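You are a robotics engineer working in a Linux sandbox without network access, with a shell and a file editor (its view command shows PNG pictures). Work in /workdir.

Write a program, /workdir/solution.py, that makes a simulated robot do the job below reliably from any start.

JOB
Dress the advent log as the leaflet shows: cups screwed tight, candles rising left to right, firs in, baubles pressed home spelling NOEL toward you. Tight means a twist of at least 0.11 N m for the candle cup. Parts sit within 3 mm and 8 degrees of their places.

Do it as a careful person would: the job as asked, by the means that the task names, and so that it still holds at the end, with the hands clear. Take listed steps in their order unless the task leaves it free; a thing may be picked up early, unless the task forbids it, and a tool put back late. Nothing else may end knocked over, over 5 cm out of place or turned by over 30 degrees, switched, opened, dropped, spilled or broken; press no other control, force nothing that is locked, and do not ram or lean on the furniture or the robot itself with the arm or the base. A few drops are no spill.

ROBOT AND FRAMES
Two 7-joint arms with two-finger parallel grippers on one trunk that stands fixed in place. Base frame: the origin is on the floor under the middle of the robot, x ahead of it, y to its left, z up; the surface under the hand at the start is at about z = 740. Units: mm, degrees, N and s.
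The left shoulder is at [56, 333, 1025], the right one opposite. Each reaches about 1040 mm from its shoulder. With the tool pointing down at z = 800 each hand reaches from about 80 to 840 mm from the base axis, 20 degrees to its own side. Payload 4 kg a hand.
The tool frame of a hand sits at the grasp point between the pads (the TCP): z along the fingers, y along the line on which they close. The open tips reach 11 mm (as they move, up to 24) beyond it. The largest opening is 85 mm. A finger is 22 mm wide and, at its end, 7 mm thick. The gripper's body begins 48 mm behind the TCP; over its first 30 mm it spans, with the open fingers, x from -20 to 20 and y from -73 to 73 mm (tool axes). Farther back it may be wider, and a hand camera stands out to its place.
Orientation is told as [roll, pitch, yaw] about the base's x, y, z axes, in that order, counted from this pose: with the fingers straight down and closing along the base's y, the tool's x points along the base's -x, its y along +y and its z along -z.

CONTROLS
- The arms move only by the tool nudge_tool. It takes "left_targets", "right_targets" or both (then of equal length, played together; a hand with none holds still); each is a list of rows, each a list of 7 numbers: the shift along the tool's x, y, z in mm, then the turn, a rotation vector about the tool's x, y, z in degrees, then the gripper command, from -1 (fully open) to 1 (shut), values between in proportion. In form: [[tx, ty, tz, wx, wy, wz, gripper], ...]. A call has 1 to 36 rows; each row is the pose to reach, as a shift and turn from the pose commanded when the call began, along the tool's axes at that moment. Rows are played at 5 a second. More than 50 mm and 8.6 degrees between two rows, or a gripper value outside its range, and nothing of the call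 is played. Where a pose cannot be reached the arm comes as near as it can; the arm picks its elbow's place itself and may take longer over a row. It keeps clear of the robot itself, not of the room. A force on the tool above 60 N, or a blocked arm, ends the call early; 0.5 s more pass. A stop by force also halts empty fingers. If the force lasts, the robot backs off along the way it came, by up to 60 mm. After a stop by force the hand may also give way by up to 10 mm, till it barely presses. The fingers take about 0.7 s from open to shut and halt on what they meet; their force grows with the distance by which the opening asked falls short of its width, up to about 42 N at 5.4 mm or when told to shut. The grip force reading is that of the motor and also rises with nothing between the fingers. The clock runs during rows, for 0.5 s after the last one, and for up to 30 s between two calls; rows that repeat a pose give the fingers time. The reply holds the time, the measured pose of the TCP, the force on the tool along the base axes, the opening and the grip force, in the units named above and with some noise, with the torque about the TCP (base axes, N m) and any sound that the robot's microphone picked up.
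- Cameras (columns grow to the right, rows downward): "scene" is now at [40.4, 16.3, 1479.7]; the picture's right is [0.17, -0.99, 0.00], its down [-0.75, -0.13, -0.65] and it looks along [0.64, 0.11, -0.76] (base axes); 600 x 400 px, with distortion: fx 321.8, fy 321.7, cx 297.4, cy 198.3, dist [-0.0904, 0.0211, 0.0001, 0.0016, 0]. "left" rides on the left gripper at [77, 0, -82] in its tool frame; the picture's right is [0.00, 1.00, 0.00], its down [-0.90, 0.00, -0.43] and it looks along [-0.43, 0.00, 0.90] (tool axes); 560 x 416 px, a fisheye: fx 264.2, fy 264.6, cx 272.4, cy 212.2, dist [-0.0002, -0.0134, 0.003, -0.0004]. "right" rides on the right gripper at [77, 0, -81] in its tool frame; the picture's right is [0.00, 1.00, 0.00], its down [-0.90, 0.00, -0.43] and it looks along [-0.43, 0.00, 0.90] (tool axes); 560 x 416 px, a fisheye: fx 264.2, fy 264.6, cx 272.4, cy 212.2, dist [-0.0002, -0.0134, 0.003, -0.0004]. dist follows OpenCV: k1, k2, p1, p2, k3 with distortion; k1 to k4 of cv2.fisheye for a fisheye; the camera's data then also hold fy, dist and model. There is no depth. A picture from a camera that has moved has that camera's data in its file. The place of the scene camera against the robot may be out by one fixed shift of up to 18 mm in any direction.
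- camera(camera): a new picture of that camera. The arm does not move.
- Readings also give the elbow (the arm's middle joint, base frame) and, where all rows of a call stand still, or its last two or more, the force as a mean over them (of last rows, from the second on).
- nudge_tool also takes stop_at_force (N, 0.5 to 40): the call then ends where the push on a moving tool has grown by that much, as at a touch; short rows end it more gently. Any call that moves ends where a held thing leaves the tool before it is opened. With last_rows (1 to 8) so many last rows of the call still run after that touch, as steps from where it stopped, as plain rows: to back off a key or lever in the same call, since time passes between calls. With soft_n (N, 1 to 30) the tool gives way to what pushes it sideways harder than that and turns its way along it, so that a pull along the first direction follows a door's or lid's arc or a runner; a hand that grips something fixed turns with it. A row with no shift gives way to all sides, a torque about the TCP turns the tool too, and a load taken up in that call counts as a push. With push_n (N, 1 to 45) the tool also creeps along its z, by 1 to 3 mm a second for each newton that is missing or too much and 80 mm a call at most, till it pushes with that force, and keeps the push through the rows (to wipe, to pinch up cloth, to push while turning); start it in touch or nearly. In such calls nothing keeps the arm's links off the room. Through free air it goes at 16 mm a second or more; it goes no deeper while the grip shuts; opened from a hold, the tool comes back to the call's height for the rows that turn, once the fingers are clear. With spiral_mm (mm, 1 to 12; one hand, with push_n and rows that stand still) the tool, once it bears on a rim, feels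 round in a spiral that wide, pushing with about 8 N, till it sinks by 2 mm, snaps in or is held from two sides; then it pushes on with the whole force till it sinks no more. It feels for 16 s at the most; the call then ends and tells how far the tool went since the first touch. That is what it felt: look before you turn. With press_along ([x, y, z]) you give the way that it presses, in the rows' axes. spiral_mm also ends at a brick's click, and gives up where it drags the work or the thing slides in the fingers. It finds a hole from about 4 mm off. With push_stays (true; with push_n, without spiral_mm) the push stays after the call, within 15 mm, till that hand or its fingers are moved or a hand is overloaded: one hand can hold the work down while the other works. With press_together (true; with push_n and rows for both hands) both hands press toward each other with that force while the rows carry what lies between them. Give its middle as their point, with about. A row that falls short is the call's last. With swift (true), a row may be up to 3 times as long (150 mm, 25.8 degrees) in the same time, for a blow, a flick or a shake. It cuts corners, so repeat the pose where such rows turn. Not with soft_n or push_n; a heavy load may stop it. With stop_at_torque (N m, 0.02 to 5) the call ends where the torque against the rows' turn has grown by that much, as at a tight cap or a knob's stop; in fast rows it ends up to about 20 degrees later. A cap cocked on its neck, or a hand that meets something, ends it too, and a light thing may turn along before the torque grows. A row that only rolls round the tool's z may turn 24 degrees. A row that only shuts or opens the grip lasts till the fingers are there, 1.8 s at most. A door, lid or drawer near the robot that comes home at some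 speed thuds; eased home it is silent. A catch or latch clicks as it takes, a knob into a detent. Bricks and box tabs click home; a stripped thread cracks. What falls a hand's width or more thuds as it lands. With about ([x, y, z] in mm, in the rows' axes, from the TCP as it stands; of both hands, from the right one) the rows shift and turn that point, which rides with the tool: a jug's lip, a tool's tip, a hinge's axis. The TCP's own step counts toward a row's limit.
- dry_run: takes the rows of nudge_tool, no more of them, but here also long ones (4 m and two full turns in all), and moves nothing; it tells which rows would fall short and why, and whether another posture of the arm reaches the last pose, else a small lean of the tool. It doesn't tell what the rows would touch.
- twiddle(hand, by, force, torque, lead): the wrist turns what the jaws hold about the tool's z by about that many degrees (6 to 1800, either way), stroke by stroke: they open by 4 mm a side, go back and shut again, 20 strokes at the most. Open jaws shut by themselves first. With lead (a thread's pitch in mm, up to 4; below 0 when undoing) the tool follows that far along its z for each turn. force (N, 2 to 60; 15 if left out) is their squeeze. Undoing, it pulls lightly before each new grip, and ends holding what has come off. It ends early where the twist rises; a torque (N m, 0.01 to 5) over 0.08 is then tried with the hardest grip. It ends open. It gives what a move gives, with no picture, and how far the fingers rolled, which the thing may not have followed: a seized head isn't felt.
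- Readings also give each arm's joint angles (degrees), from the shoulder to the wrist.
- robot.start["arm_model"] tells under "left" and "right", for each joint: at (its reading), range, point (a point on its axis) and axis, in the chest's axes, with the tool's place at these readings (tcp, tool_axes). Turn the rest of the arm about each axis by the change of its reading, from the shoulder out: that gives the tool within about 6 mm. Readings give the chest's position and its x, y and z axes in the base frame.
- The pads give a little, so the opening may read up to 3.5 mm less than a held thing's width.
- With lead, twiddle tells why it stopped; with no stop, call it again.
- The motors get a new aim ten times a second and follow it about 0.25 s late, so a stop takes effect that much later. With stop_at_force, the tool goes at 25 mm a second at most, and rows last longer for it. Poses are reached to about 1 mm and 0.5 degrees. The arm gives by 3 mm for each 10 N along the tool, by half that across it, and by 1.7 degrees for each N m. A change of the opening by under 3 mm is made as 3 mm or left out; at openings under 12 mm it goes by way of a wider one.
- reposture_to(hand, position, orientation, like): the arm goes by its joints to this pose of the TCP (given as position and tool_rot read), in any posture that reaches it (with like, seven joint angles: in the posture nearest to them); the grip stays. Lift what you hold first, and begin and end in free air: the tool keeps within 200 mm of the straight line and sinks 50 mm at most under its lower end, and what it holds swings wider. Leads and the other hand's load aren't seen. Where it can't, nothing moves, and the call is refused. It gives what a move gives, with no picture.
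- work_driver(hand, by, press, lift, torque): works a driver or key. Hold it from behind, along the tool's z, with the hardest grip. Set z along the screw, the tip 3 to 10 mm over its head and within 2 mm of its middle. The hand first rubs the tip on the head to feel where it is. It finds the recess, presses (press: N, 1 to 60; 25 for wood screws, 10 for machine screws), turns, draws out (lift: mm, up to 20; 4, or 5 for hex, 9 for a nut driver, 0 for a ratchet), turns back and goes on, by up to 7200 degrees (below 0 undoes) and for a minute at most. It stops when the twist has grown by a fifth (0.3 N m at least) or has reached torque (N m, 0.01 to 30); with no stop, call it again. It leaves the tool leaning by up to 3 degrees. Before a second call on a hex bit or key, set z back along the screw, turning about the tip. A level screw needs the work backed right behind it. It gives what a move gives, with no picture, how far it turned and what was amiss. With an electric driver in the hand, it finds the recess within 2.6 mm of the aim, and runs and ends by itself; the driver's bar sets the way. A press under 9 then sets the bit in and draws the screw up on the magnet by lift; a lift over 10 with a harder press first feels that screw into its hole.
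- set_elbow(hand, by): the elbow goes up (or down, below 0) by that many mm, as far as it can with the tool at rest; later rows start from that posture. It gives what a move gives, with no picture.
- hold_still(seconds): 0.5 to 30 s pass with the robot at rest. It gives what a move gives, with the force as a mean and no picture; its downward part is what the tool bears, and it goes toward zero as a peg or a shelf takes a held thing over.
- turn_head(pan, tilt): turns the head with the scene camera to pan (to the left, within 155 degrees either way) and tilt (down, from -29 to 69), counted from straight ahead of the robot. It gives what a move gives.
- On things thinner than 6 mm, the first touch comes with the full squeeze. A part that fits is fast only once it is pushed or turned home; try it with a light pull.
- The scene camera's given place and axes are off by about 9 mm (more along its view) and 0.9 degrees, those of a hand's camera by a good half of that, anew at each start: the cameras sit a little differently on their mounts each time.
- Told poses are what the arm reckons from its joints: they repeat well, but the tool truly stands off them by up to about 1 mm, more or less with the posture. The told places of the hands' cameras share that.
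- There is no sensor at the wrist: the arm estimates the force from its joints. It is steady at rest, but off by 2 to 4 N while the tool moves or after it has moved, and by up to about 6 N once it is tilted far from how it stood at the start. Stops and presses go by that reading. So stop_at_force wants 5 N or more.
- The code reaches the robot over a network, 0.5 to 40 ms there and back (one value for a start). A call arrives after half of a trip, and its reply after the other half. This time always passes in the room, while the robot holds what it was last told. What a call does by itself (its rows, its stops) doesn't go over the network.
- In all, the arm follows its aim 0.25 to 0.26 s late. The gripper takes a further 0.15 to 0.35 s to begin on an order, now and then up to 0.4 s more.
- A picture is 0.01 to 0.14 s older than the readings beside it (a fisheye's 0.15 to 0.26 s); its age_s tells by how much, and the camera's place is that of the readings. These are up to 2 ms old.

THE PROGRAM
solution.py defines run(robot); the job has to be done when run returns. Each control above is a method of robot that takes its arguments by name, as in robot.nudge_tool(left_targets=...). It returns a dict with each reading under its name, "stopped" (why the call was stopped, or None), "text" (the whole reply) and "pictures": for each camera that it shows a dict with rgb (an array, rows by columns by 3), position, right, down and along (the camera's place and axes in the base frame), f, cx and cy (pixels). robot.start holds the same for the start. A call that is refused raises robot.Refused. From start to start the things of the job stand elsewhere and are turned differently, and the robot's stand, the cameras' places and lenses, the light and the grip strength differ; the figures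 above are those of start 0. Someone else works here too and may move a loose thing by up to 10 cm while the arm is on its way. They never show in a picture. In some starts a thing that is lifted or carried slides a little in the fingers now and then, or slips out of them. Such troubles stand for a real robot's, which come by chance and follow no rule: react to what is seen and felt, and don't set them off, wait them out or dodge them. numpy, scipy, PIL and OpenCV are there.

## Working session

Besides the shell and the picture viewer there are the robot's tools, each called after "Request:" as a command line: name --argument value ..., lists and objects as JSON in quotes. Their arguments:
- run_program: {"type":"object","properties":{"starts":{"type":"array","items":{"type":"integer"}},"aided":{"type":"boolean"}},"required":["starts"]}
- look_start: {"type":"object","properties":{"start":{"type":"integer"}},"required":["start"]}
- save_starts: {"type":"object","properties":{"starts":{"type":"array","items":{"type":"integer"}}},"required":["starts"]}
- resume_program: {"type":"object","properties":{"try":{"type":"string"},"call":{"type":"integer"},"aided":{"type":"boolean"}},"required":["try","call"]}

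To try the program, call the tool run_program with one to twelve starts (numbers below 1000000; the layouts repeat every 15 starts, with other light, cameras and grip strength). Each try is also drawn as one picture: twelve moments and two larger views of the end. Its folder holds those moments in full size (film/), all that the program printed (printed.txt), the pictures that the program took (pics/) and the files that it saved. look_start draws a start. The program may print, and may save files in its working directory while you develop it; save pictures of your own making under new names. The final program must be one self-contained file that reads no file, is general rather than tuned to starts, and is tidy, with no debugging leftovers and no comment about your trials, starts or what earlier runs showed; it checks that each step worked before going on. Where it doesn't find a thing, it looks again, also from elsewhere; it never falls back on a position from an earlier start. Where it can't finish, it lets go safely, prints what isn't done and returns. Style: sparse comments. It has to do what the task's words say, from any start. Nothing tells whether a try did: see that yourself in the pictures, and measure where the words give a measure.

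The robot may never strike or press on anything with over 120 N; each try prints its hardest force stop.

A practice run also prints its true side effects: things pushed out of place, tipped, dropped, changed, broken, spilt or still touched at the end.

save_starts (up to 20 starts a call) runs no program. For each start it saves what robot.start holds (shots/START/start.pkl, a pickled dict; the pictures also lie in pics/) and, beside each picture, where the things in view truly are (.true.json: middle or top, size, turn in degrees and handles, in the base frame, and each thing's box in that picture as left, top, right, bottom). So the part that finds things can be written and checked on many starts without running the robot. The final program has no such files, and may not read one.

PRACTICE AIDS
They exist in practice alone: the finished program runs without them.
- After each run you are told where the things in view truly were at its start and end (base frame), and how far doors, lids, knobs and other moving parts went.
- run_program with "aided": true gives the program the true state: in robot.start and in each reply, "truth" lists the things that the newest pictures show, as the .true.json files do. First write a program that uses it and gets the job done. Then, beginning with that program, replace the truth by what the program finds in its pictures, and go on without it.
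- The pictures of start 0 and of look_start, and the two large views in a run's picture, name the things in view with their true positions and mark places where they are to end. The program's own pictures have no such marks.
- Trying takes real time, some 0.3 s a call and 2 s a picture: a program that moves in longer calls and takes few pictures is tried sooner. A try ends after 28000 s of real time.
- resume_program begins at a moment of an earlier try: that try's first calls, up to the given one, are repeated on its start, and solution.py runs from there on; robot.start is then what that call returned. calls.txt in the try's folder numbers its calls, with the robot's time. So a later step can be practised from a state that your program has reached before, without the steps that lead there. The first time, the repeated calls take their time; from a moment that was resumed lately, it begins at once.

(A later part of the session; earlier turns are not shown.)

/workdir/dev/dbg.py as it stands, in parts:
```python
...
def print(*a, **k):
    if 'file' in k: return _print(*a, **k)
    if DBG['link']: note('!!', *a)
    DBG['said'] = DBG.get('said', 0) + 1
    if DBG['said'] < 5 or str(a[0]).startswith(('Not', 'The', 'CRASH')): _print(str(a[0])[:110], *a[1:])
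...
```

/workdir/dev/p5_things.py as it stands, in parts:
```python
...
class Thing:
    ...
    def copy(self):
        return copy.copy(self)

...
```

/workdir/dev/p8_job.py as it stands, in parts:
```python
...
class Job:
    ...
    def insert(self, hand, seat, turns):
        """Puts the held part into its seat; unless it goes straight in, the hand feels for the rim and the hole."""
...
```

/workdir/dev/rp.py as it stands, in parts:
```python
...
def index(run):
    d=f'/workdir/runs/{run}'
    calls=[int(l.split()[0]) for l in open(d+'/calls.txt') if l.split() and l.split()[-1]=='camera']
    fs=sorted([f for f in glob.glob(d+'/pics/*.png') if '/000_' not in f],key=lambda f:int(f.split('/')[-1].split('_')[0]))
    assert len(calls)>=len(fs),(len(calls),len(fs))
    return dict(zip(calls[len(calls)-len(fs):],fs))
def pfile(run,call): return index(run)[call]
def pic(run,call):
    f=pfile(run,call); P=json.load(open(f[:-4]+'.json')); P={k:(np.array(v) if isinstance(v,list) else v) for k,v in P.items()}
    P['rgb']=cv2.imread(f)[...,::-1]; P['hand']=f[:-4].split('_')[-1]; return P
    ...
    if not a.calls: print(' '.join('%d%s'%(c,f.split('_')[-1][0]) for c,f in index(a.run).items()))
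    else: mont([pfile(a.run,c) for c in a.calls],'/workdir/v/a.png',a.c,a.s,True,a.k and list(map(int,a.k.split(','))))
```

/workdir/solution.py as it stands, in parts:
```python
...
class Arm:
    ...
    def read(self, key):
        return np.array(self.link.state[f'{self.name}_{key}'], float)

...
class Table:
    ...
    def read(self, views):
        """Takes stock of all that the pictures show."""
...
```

```bash
cd /workdir/dev; python3 rp.py 027_start87 | tr ' ' '\n' | awk -F'[lr]' '$1>310 && $1<640' | tr '\n' ' '; echo; python3 rp.py 027_start87 | tr ' ' '\n' | awk -F'[lr]' '$1>1050' | tr '\n' ' '; sed -n 49,140p p5_things.py
```

```text
318r 325r 330l 331r 334l 352l 353r 355l 357l 359l 362l 370l 372l 374l 377l 385l 387l 390l 393l 402l 404l 406l 409l 418l 420l 422l 425l 433l 435l 437l 440l 448l 450l 452l 455l 458l 459r 461l 463l 465l 468l 475l 477l 480l 483l 492l 494l 498l 501l 508l 510l 512l 515l 523l 525l 527l 530l 539l 541l 543l 546l 554l 556l 558l 561l 566l 567r 569l 571l 573l 576l 585l 587l 589l 592l 600l 602l 605l 608l 616l 618l 620l 623l 631l 633l 635l 638l 
1055l 1056r 1058l 1060l 1062l 1065l 1068l 1079l 1080r 1082l 1084l 1086l 1089l 1092l 1101l 1102r 1104l 1106l 1108l 1111l 1114l 1126l 1127r 1129l 1131l 1133l 1136l 1139l 1150l 1151r 1153l 1155l 1157l 1160l 1169l 1171l 1173l 1176l 1184l 1186l 1188l 1191l 1200l 1202l 1204l 1207l 1209l 1221l 1222r 1224l 1226l 1229l 1232l 1234l 1250r 1261l 1266l 1267r 1270l 1280l 1290l 1295l 1296r 1298l 1301l 1309l 1329l 1331l 1340l 1345l 1352l 1357l 1358r 1360l 1363l 1371l 1379l 1389l 1400l 1411l 1413l 1420l 1424l 1430l 1435l 1436r 1438l 1440l 1447l 1454l 1456l 1464l 1477l 1484l 1488l 1489r 1492l 1494l 1501l 1524l 1530l 1537r 1539r 1541r 1543r 1550l 1553l 1555l 1557l 1559l 1561l 1565l 1566r     def __init__(self, foot,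 R=None):
        self.foot, self.R = np.array(foot, float), turn([0, 0, 180]) if R is None else R
        self.match = self.cover = self.roundness = 0.0
        self.holder = None

    @property
    def axis(self):
        return self.R[:, 2]

    @property
    def front(self):
        return self.R[:, 0]

    @property
    def tilt(self):
        return angle_between(self.axis, UP)

    @property
    def standing(self):
        return self.tilt < 20

    @property
    def middle(self):
        return self.point(self.length / 2)

    def point(self, height):
        return self.foot + height * self.axis

    def solids(self):
        return [self.foot + piece @ self.R.T for piece in self.pieces]

    def bulk(self):
        return self.solids()

    def body(self):
        return np.vstack(self.bulk())

    def relief(self):
        """The part's height over the cells of the table."""
        return np.max([footprint(solid) * solid[:, 2].max() for solid in self.solids()], 0)

    def sink(self, depth):
        """Leaves so much of the foot out of the outline as is hidden in a hole."""
        return self

    def copy(self):
        return copy.copy(self)

    def rotate(self, rotation, pivot):
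        self.foot, self.R = pivot + rotation @ (self.foot - pivot), rotation @ self.R

    def flip(self):
        self.rotate(turn(180 * self.R[:, 1]), self.point(self.BALANCE * self.length))
        return self

    def resembles(self, other):
        return other.name == self.name and other.length == self.length

    def span(self, p, R):
        """The part's width between the pads of a tool."""
        return self.width

    def aslant(self, height, back):
        """A grip of a tilted part from beyond its top, after which the hand can set it upright."""
        R = tool(azimuth(self.axis), 35 - self.tilt)
        return [(self.point(height) - back * R[:, 2], R)] if self.tilt < 100 else []

    def pinches(self, height, facings, reach, least):
        """Grips of the axis at a height, where fingers that reach so far get beside it and stay off the ground."""
        point, ground, grips = self.point(height), self.body()[:, 2].min(), []
        for R in facings:
            p = point - max(reach + (point[2] - ground - 11 * abs(R[2, 0])) / R[2, 2], least) * R[:, 2]
            corners = (p + reach * R[:, 2] + np.outer((-11, 11), R[:, 0]) - self.foot) @ self.R
            if ((corners[:, :2] @ unit(R[:, 2] @ self.R[:, :2]) > 0.5) & (corners[:, 2] > 0)).any():
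                grips.append((p, R))
        return grips

    def loose_grips(self):
        """Grips that do for laying the part elsewhere."""
        if self.standing:
            return [(self.point(max(self.length - 15, 27.5)), tool(yaw)) for yaw in by_nearness(-30)]
        if self.tilt > 160:
            return [(self.middle - 17 * R[:, 2], R) for R in (tool(yaw, 35) for yaw in by_nearness(0))]
        facings = [[tool(azimuth(self.axis) + flip, lean) for flip in (0, 180)] for lean in LEANS]
        return [grip for pair in facings for share in (0.47, 0.3, 0.65)
                for grip in self.pinches(share * self.length, pair, 25.5, 12)]

    def evidence(self, view):
        """Pixels that speak for the part, and those that speak against it."""
        own = view.tint(self.tint)
        return own, (1 - own) * np.maximum(view.tint('table'), view.tint('wood') * (view.light > -0.33))
```

View /workdir/runs/027_start87/film.png

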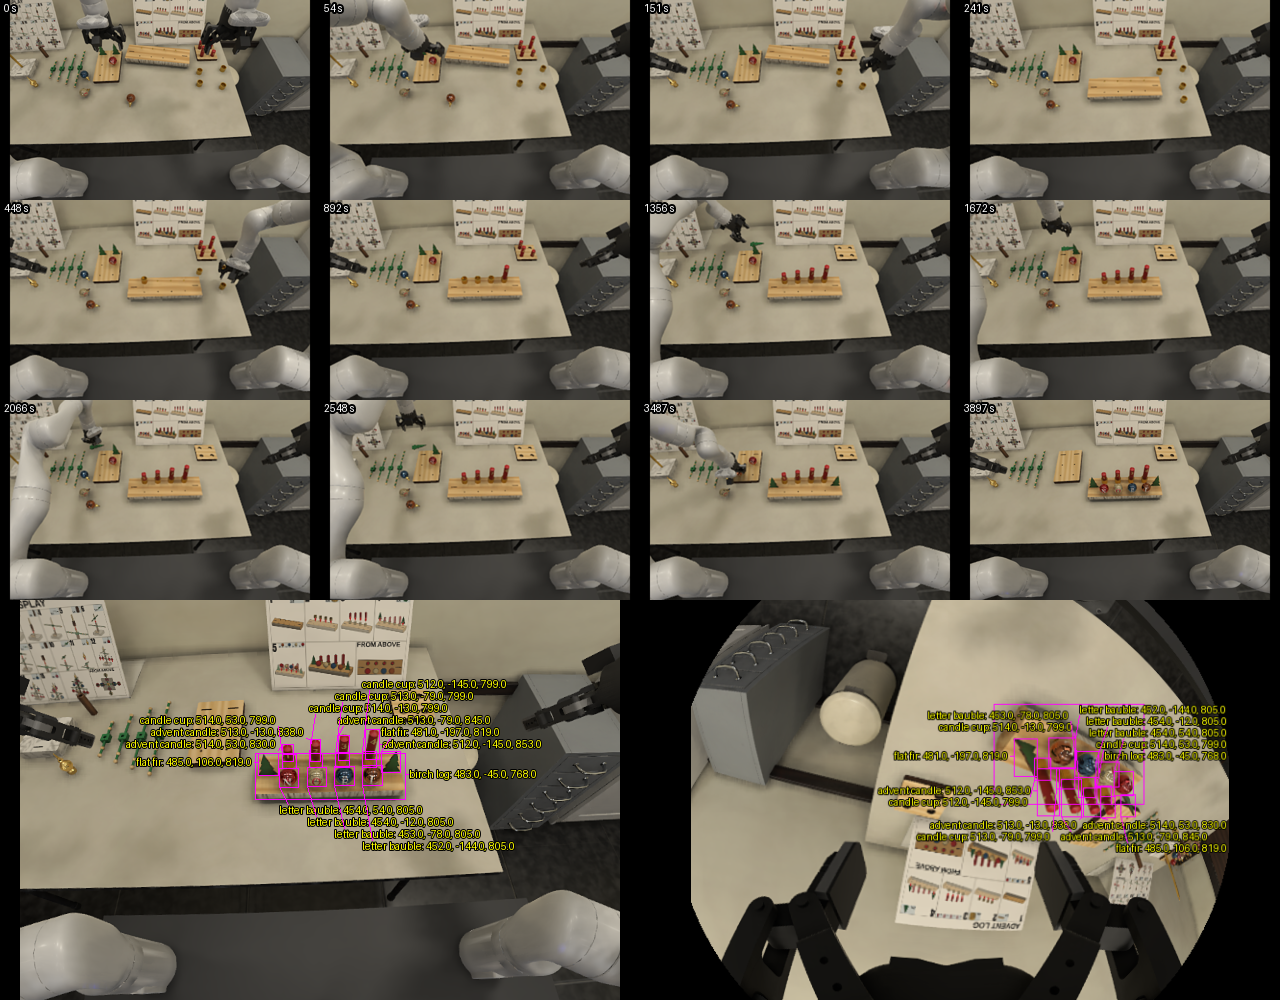

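```bash
cd /workdir/dev; cat > /tmp/m.py <<'E'
import sys; sys.path.insert(0,'/workdir/dev')
from rp import *
import cv2,numpy as np
r='027_start87'; ix=index(r)
L=[c for c in ix if ix[c].endswith('left.png')]
want=[355,370,385,402,433,461,523,600,700,800,900,1000,1068,1092,1139,1169,1184,1209,1224,1234]
ims=[]
for w in want:
    # the picture of a group that looks most steeply down
    cs=[c for c in L if w<=c<=w+(0 if w<620 or w>1050 else 16)]
    c=min(cs,key=lambda c:pic(r,c)['along'][2])
    im=cv2.imread(pfile(r,c))[60:340,100:450].copy()
    cv2.putText(im,f'{c}',(6,22),0,0.7,(0,255,255),2); ims.append(im)
cv2.imwrite('/workdir/v/a.png',np.vstack([np.hstack(ims[i:i+5]) for i in (0,5,10,15)]))
E
python3 /tmp/m.py; grep -n "^LEANS" p*.py; grep -n "def find_clutter" -A22 p6_table.py;  grep -n "def free_spot" -A16 p6_table.py
```

```text
p5_things.py:21:LEANS = (0, 20, -20, 40, -40)
220:    def find_clutter(self, views):
221-        """Marks what is neither bare table nor a known thing, the floor beside the table included."""
222-        known = self.solids() + [solid for board in self.boards for solid in board.solids()]
223-        bare, other, seen = np.zeros((3, *GRID.shape[:2]), bool)
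224-        for view in views:
225-            free = view.unobstructed()
226-            shown, table = view.at(free * view.without(known, 9), level(TABLE + 4)) > 0.5, view.tint('table')
227-            is_table = view.at(table, level(TABLE + 4)) > 0.7
228-            bare, other = bare | (shown & is_table), other | (shown & ~is_table)
229-            seen |= view.at(free, level(TABLE)) > 0.5
230-        self.clutter = ndimage.binary_opening((other & ~bare) | ~seen, np.ones((2, 2)))
231-
232-    def free_spot(self, near, room, avoid=False):
233-        space = room_around((self.heights() > TABLE) | avoid | (GRID[..., 0] > 700) | (abs(GRID[..., 1]) > 520))
234-        inward = np.maximum(40 * abs(np.sign(near[1])) - np.sign(near[1]) * GRID[..., 1], 0)
235-        cost = norm(GRID - near[:2]) + 12 * np.maximum(room - space, 0) + 2 * inward
236-        best = np.unravel_index(cost.argmin(), cost.shape)
237-        if space[best] < 0.6 * room:
238-            raise Trouble('there is no free place on the table')
239-        return at_height(GRID[best], TABLE)
240-
241-    def log_route(self, goal):
242-        """Poses that lead the log to face the robot near the goal, and keep it off the racks and the other kit."""
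232:    def free_spot(self, near, room, avoid=False):
233-        space = room_around((self.heights() > TABLE) | avoid | (GRID[..., 0] > 700) | (abs(GRID[..., 1]) > 520))
234-        inward = np.maximum(40 * abs(np.sign(near[1])) - np.sign(near[1]) * GRID[..., 1], 0)
235-        cost = norm(GRID - near[:2]) + 12 * np.maximum(room - space, 0) + 2 * inward
236-        best = np.unravel_index(cost.argmin(), cost.shape)
237-        if space[best] < 0.6 * room:
238-            raise Trouble('there is no free place on the table')
239-        return at_height(GRID[best], TABLE)
240-
241-    def log_route(self, goal):
242-        """Poses that lead the log to face the robot near the goal, and keep it off the racks and the other kit."""
243-        log = self.log
244-        fixed = self.clutter & (log.clearance(GRID) > 15)
245-        fixed |= GRID[..., 0] > max(self.FAR_EDGE - 20, np.vstack(log.solids())[:, 0].max() + 14)
246-        for board in self.boards[1:]:
247-            fixed |= board.clearance(GRID) < 0
248-        movable = np.zeros_like(fixed)
```

View /workdir/v/a.png

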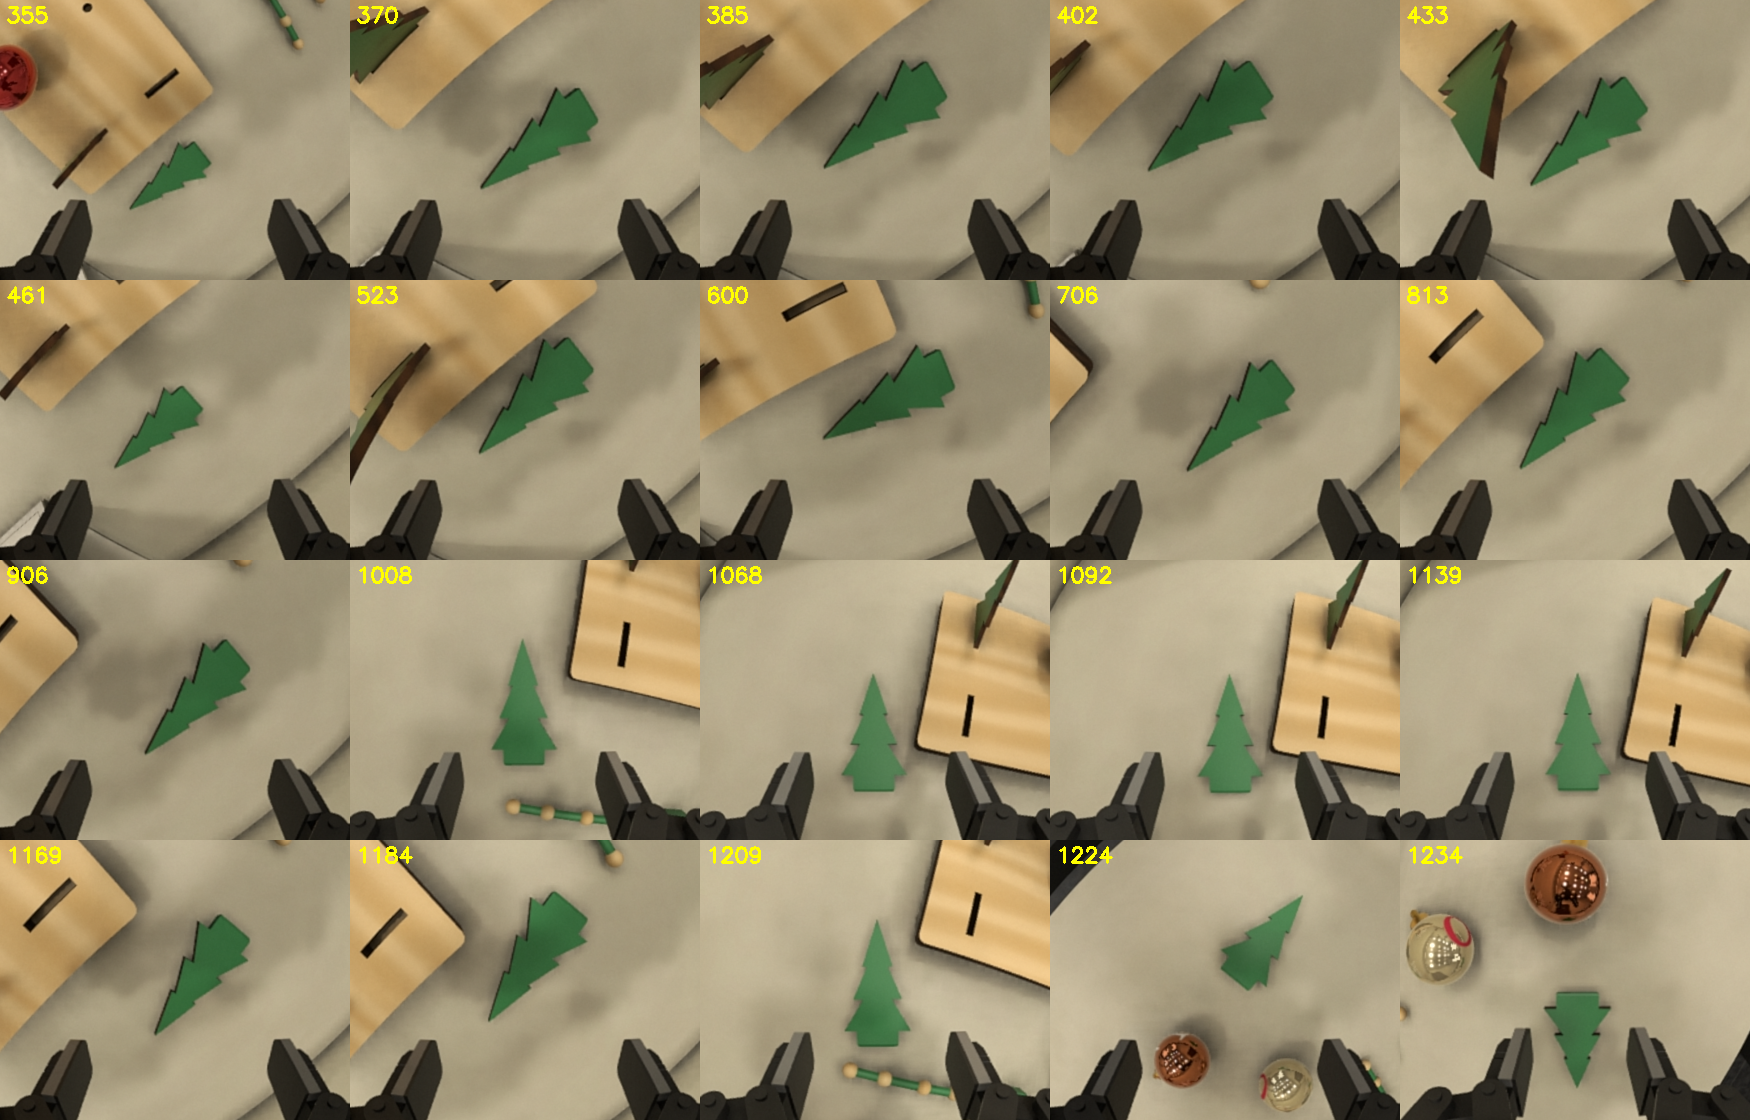

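```bash
cd /workdir/dev; grep -l "ck_" *.py old*/*.py 2>/dev/null; sed -n 1,75p p2_arm.py; sed -n 1,30p mock.py | cut -c1-170; sed -n '334,353p' ../runs/027_start87/calls.txt | awk '{printf "%s %s %s| ",$1,$2,substr($4,1,6)}'; python3 rp.py 027_start87 | cut -c1-200
```

```text
c10.py
dbg.py
f3.py
g7.py
p6_table.py
p7_hand.py
p8_job.py
sab.py
old1/dbg.py
old1/p6_table.py
old1/p8_job.py
old2/dbg.py
old2/p6_table.py
old2/p7_hand.py
old2/p8_job.py
old3/dbg.py
old3/p6_table.py
old3/p7_hand.py
old3/p8_job.py
old5/p6_table.py
old5/p7_hand.py
old5/p8_job.py
old6/p6_table.py
old6/p7_hand.py
old6/p8_job.py
old7/p6_table.py
old7/p7_hand.py
old7/p8_job.py
old8/p6_table.py
old8/p7_hand.py
old8/p8_job.py


# ---------------------------------------------------------------- arms

MAX_GAP = 85.0
UPPER_ARM, FOREARM, WRIST = 420.8, 314.3, 309.5
STRETCH = 722.0


def tip_reach(gap):
    """How far the fingertips stand beyond the TCP."""
    return float(np.interp(gap, [0, 22, 30, 45, 60, 71, 85], [24, 24, 23.5, 21.7, 18.8, 15.8, 11]))


def apart(balls, others):
    return (norm(balls[:, None, :3] - others[:, :3]) - balls[:, 3:] - others[:, 3]).min()


class Arm:
    def __init__(self, link, name):
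        self.link, self.name = link, name
        self.side = 1.0 if name == 'left' else -1.0
        joints = np.array(link.state['arm_model'][name]['point']) @ np.array(link.state['chest axes'])
        self.shoulder = at_height(joints[0], joints[1][2]) + link.state['chest position']
        self.aim = self.pose()
        self.opening = MAX_GAP

    def read(self, key):
        return np.array(self.link.state[f'{self.name}_{key}'], float)

    def pose(self):
        R = Rotation.from_euler('xyz', self.read('tool_rot'), degrees=True).as_matrix() @ DOWNWARD
        return self.read('position'), R

    @property
    def gap(self):
        return float(self.read('finger_gap'))

    def stretch(self, p, R):
        return norm(p - WRIST * R[:, 2] - self.shoulder)

    def elbow(self, p, R, swivel=0.0):
        span = p - WRIST * R[:, 2] - self.shoulder
        length, along = min(norm(span), STRETCH + 9), unit(span)
        ahead = (UPPER_ARM ** 2 - FOREARM ** 2 + length ** 2) / (2 * length)
        out = turn(-self.side * swivel * along) @ across(along)[1]
        return self.shoulder + ahead * along - np.sqrt(UPPER_ARM ** 2 - ahead ** 2) * out

    def posture(self, p, R):
        """Elbow-up joint angles for a pose, well within their limits; None if there are none."""
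        if not 270 < self.stretch(p, R) < STRETCH + 9:
            return None
        for swivel in (0, 15, 30, -15, -30):
            elbow = self.elbow(p, R, swivel)
            upper, fore = unit(elbow - self.shoulder), unit(p - WRIST * R[:, 2] - elbow)
            ahead = np.sign(np.cross(UP, upper) @ np.cross(upper, fore))
            hinges = ahead * np.cross(UP, upper), np.cross(upper, fore), np.cross(fore, R[:, 2])
            q = vec(-self.side * azimuth(ahead * upper), ahead * angle_between(UP, upper),
                    self.side * signed_angle(hinges[0], hinges[1], upper), angle_between(upper, fore),
                    self.side * signed_angle(hinges[1], hinges[2], fore), angle_between(fore, R[:, 2]),
                    self.side * signed_angle(hinges[2], -R[:, 1], R[:, 2]))
            if abs(q[2]) < 70 and abs(q[4]) < 125 and 10 < q[5] < 113 and abs(q[6]) < 168:
                return q
        return None

    def reaches(self, p, R):
        return self.posture(p, R) is not None

    def balls(self, p, R, gap):
        """The hand and the forearm as rows of middle and radius."""
        finger = gap / 2 + 5
        hand = np.array([(0, finger, 0, 20), (0, -finger, 0, 20), (0, 48, -52, 27), (0, -48, -52, 27), (0, 0, -62, 32),
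                         (72, 0, -84, 36), (0, 0, -105, 48), (0, 0, -165, 62), (0, 0, -235, 55)], float)
        hand[:, :3] = p + hand[:, :3] @ R.T
        forearm = np.linspace(p - WRIST * R[:, 2], self.elbow(p, R), 5)
import pickle, json, sys, numpy as np, runpy
from scipy.spatial.transform import Rotation as Rot
exec(open('/workdir/dev/base0.py').read().split('class X')[0]); exec(open('/workdir/dev/kin0.py').read())
class Mock:
    class Refused(Exception): pass
    def __init__(s,n):
        s.start=pickle.load(open(f'/workdir/shots/{n}/start.pkl','rb'))
        T={}
        for c in ('scene','left','right'):
            for t in json.load(open(f'/workdir/shots/{n}/pics/000_{c}.true.json'))['things']: T[(t['name'],tuple(t['centre']))]=t
        s.start['truth']=list(T.values()); s.st=dict(s.start); s.t=0; s.short=0; s.rep=0
        s.K={h:Kin(s.start,h) for h in('left','right')}; s.q={h:s.K[h].at.copy() for h in s.K}; s.cmd={h:s.K[h].fk(s.q[h])[:2] for h in s.K}
    def out(s):
        for h in s.K:
            p,R,_,_=s.K[h].fk(s.q[h]); s.st[h+'_position']=p.tolist(); s.st[h+'_tool_rot']=Rot.from_matrix(R@R0).as_euler('xyz',degrees=True).tolist(); s.st[h+'_joint ang
        s.st['time']=s.t; return dict(s.st)
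    def nudge_tool(s,**k):
        for h in s.K:
            if h+'_targets' in k:
                rows=np.array(k[h+'_targets']); assert len(rows)<=36; p0,Ra=s.cmd[h]; prev=np.zeros(7)
                for r in rows:
                    assert np.linalg.norm(r[:3]-prev[:3])<=50 and np.linalg.norm(torv(rv(prev[3:6]).T@rv(r[3:6])))<=8.6; prev=r
                    p,R=p0+Ra@r[:3],Ra@rv(r[3:6]); s.q[h],e=s.K[h].ik(p,R,s.q[h],40)
                s.cmd[h]=(p,R); s.t+=.2*len(rows)+.5; s.st[h+'_finger_gap']=(1-r[6])*42.5
                if e>3: s.short+=1; print('  mock short',h,p.round(),round(e),s.q[h].round())
        return s.out()
    def reposture_to(s,hand,position,orientation,like=None):
        s.rep+=1; s.q[hand],e=s.K[hand].ik(np.array(position),ori(*orientation),like); s.cmd[hand]=(np.array(position),ori(*orientation)); print('  mock reposture',np.rou
    def camera(s,camera): return s.out()
if __name__=='__main__':
334 1074.6 camera| 335 1076.1 set_el| 336 1080.8 nudge_| 337 1084.3 nudge_| 338 1085.3 nudge_| 339 1087.6 nudge_| 340 1088.5 nudge_| 341 1089.4 nudge_| 342 1090.8 nudge_| 343 1091.7 nudge_| 344 1092.8 nudge_| 345 1094.3 nudge_| 346 1099.2 nudge_| 347 1100.7 nudge_| 348 1102.6 nudge_| 349 1104.8 set_el| 350 1108.9 nudge_| 351 1115.5 repost| 352 1115.5 camera| 353 1115.6 camera| 10l 11r 15l 18l 20l 22l 29r 32r 34r 36r 40l 41r 45l 48l 63r 78l 79r 86r 102l 103r 105l 108l 111l 116r 119r 122r 126l 127r 130r 137r 146l 147r 150r 158r 170l 171r 174r 183r 195l 196r 199r 208r 218l 219
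```

```bash
cd /workdir && md5sum solution.py && wc -l solution.py && python3 -c "import ast,sys; ast.parse(open('solution.py').read()); print('parses')" && grep -nE "open\(|pickle|truth|imwrite|\.save\(|import " solution.py | head -30; echo ---; grep -nE "#" solution.py | head -80
```

```text
5af0216a78ef46e6d4a097cb2bfa7cf7  solution.py
2301 solution.py
parses
5:import contextlib
6:import copy
7:import functools
8:import heapq
9:import itertools
11:import cv2
12:import numpy as np
13:from scipy import ndimage
14:from scipy.optimize import least_squares
15:from scipy.spatial import KDTree
16:from scipy.spatial.transform import Rotation
---
26:# ---------------------------------------------------------------- geometry
103:# ---------------------------------------------------------------- arms
296:# ---------------------------------------------------------------- pictures
300:# Bounds on log red/green, log green/blue and log brightness.
431:# ---------------------------------------------------------------- log and racks
600:# ---------------------------------------------------------------- parts
620:# Strokes of the letters and numerals, as (mm to the right, mm up from their middle).
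638:    SPARE = 17.0  # how much wider than the part the fingers open
639:    GIVE = 6.0  # how far a grip may be tipped to bring it within reach
640:    RESTS = (0, 90)  # the tilts at which it rests on the table
641:    POSTURES = [(tilt, 0) for tilt in (0, 35, 65, 90, 115)]  # tilts and rolls in which it may have come to lie
642:    COVER = 0.5  # the least share of its outline that shows its colour
950:    EDGES = {-1.0: 30.0, 20.0: 48.0, 43.0: 34.5}  # height of a finger on the edge: the width there
1129:# ---------------------------------------------------------------- the table
1416:# ---------------------------------------------------------------- hands
1618:# ---------------------------------------------------------------- the job
1620:# Where to try for a hole: x is the way in which a part can have slid between the pads.
1650:    # ---- looking
1749:    # ---- gripping
1873:    # ---- the log
1965:    # ---- putting parts into their seats
1977:        # A fir hides its slot from straight above.
1996:                thing.foot = foot  # a reflection can pass for the outline
2074:    # ---- the parts
2248:    # ---- the order of things
```

```bash
cd /workdir && ls -d tries/027* 2>/dev/null || find . -maxdepth 3 -name "027*" | head -20
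```

```text
./runs/027_start89
./runs/027_start84
./runs/027_start88
./runs/027_start96
./runs/027_start83
./runs/027_start82
./runs/027_start86
./runs/027_start87
./runs/027_start85
./runs/027_start95
```

```bash
cd /workdir/runs && for s in 82 83 84 85 86 87 88 89 95 96; do echo "== $s"; cat 027_start$s/printed.txt | sort | uniq -c | head -12; done; ls 027_start96 | head -20
```

```text
== 82
      1 The log is dressed.
== 83
      1 The log is dressed.
      1 placing the log: the cup is no longer where it was seen
== 84
      1 The log is dressed.
== 85
      1 The log is dressed.
== 86
      1 The log is dressed.
== 87
      1 The log is dressed.
      2 fir 1: the fir cannot be laid so that it can be taken
      1 fir 1: the left fingers closed to 0 mm instead of 48 mm
      2 fir 1: the left fingers closed to 30 mm instead of 48 mm
      4 fir 2: the fir cannot be laid so that it can be taken
      1 fir 2: the left arm was stopped: stopped in row 24 (left hand): the held thing left the tool; the commanded pose is now the measured one
      1 fir 2: the left arm was stopped: stopped in row 6 (left hand): the held thing left the tool; the commanded pose is now the measured one
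      3 fir 2: the left fingers closed to 30 mm instead of 48 mm
== 88
      1 The log is dressed.
== 89
      1 The log is dressed.
== 95
      1 The log is dressed.
== 96
      1 The log is dressed.
      1 bauble 2: the bauble does not go in
calls.txt
film
film.png
pics
printed.txt
solution.py
```

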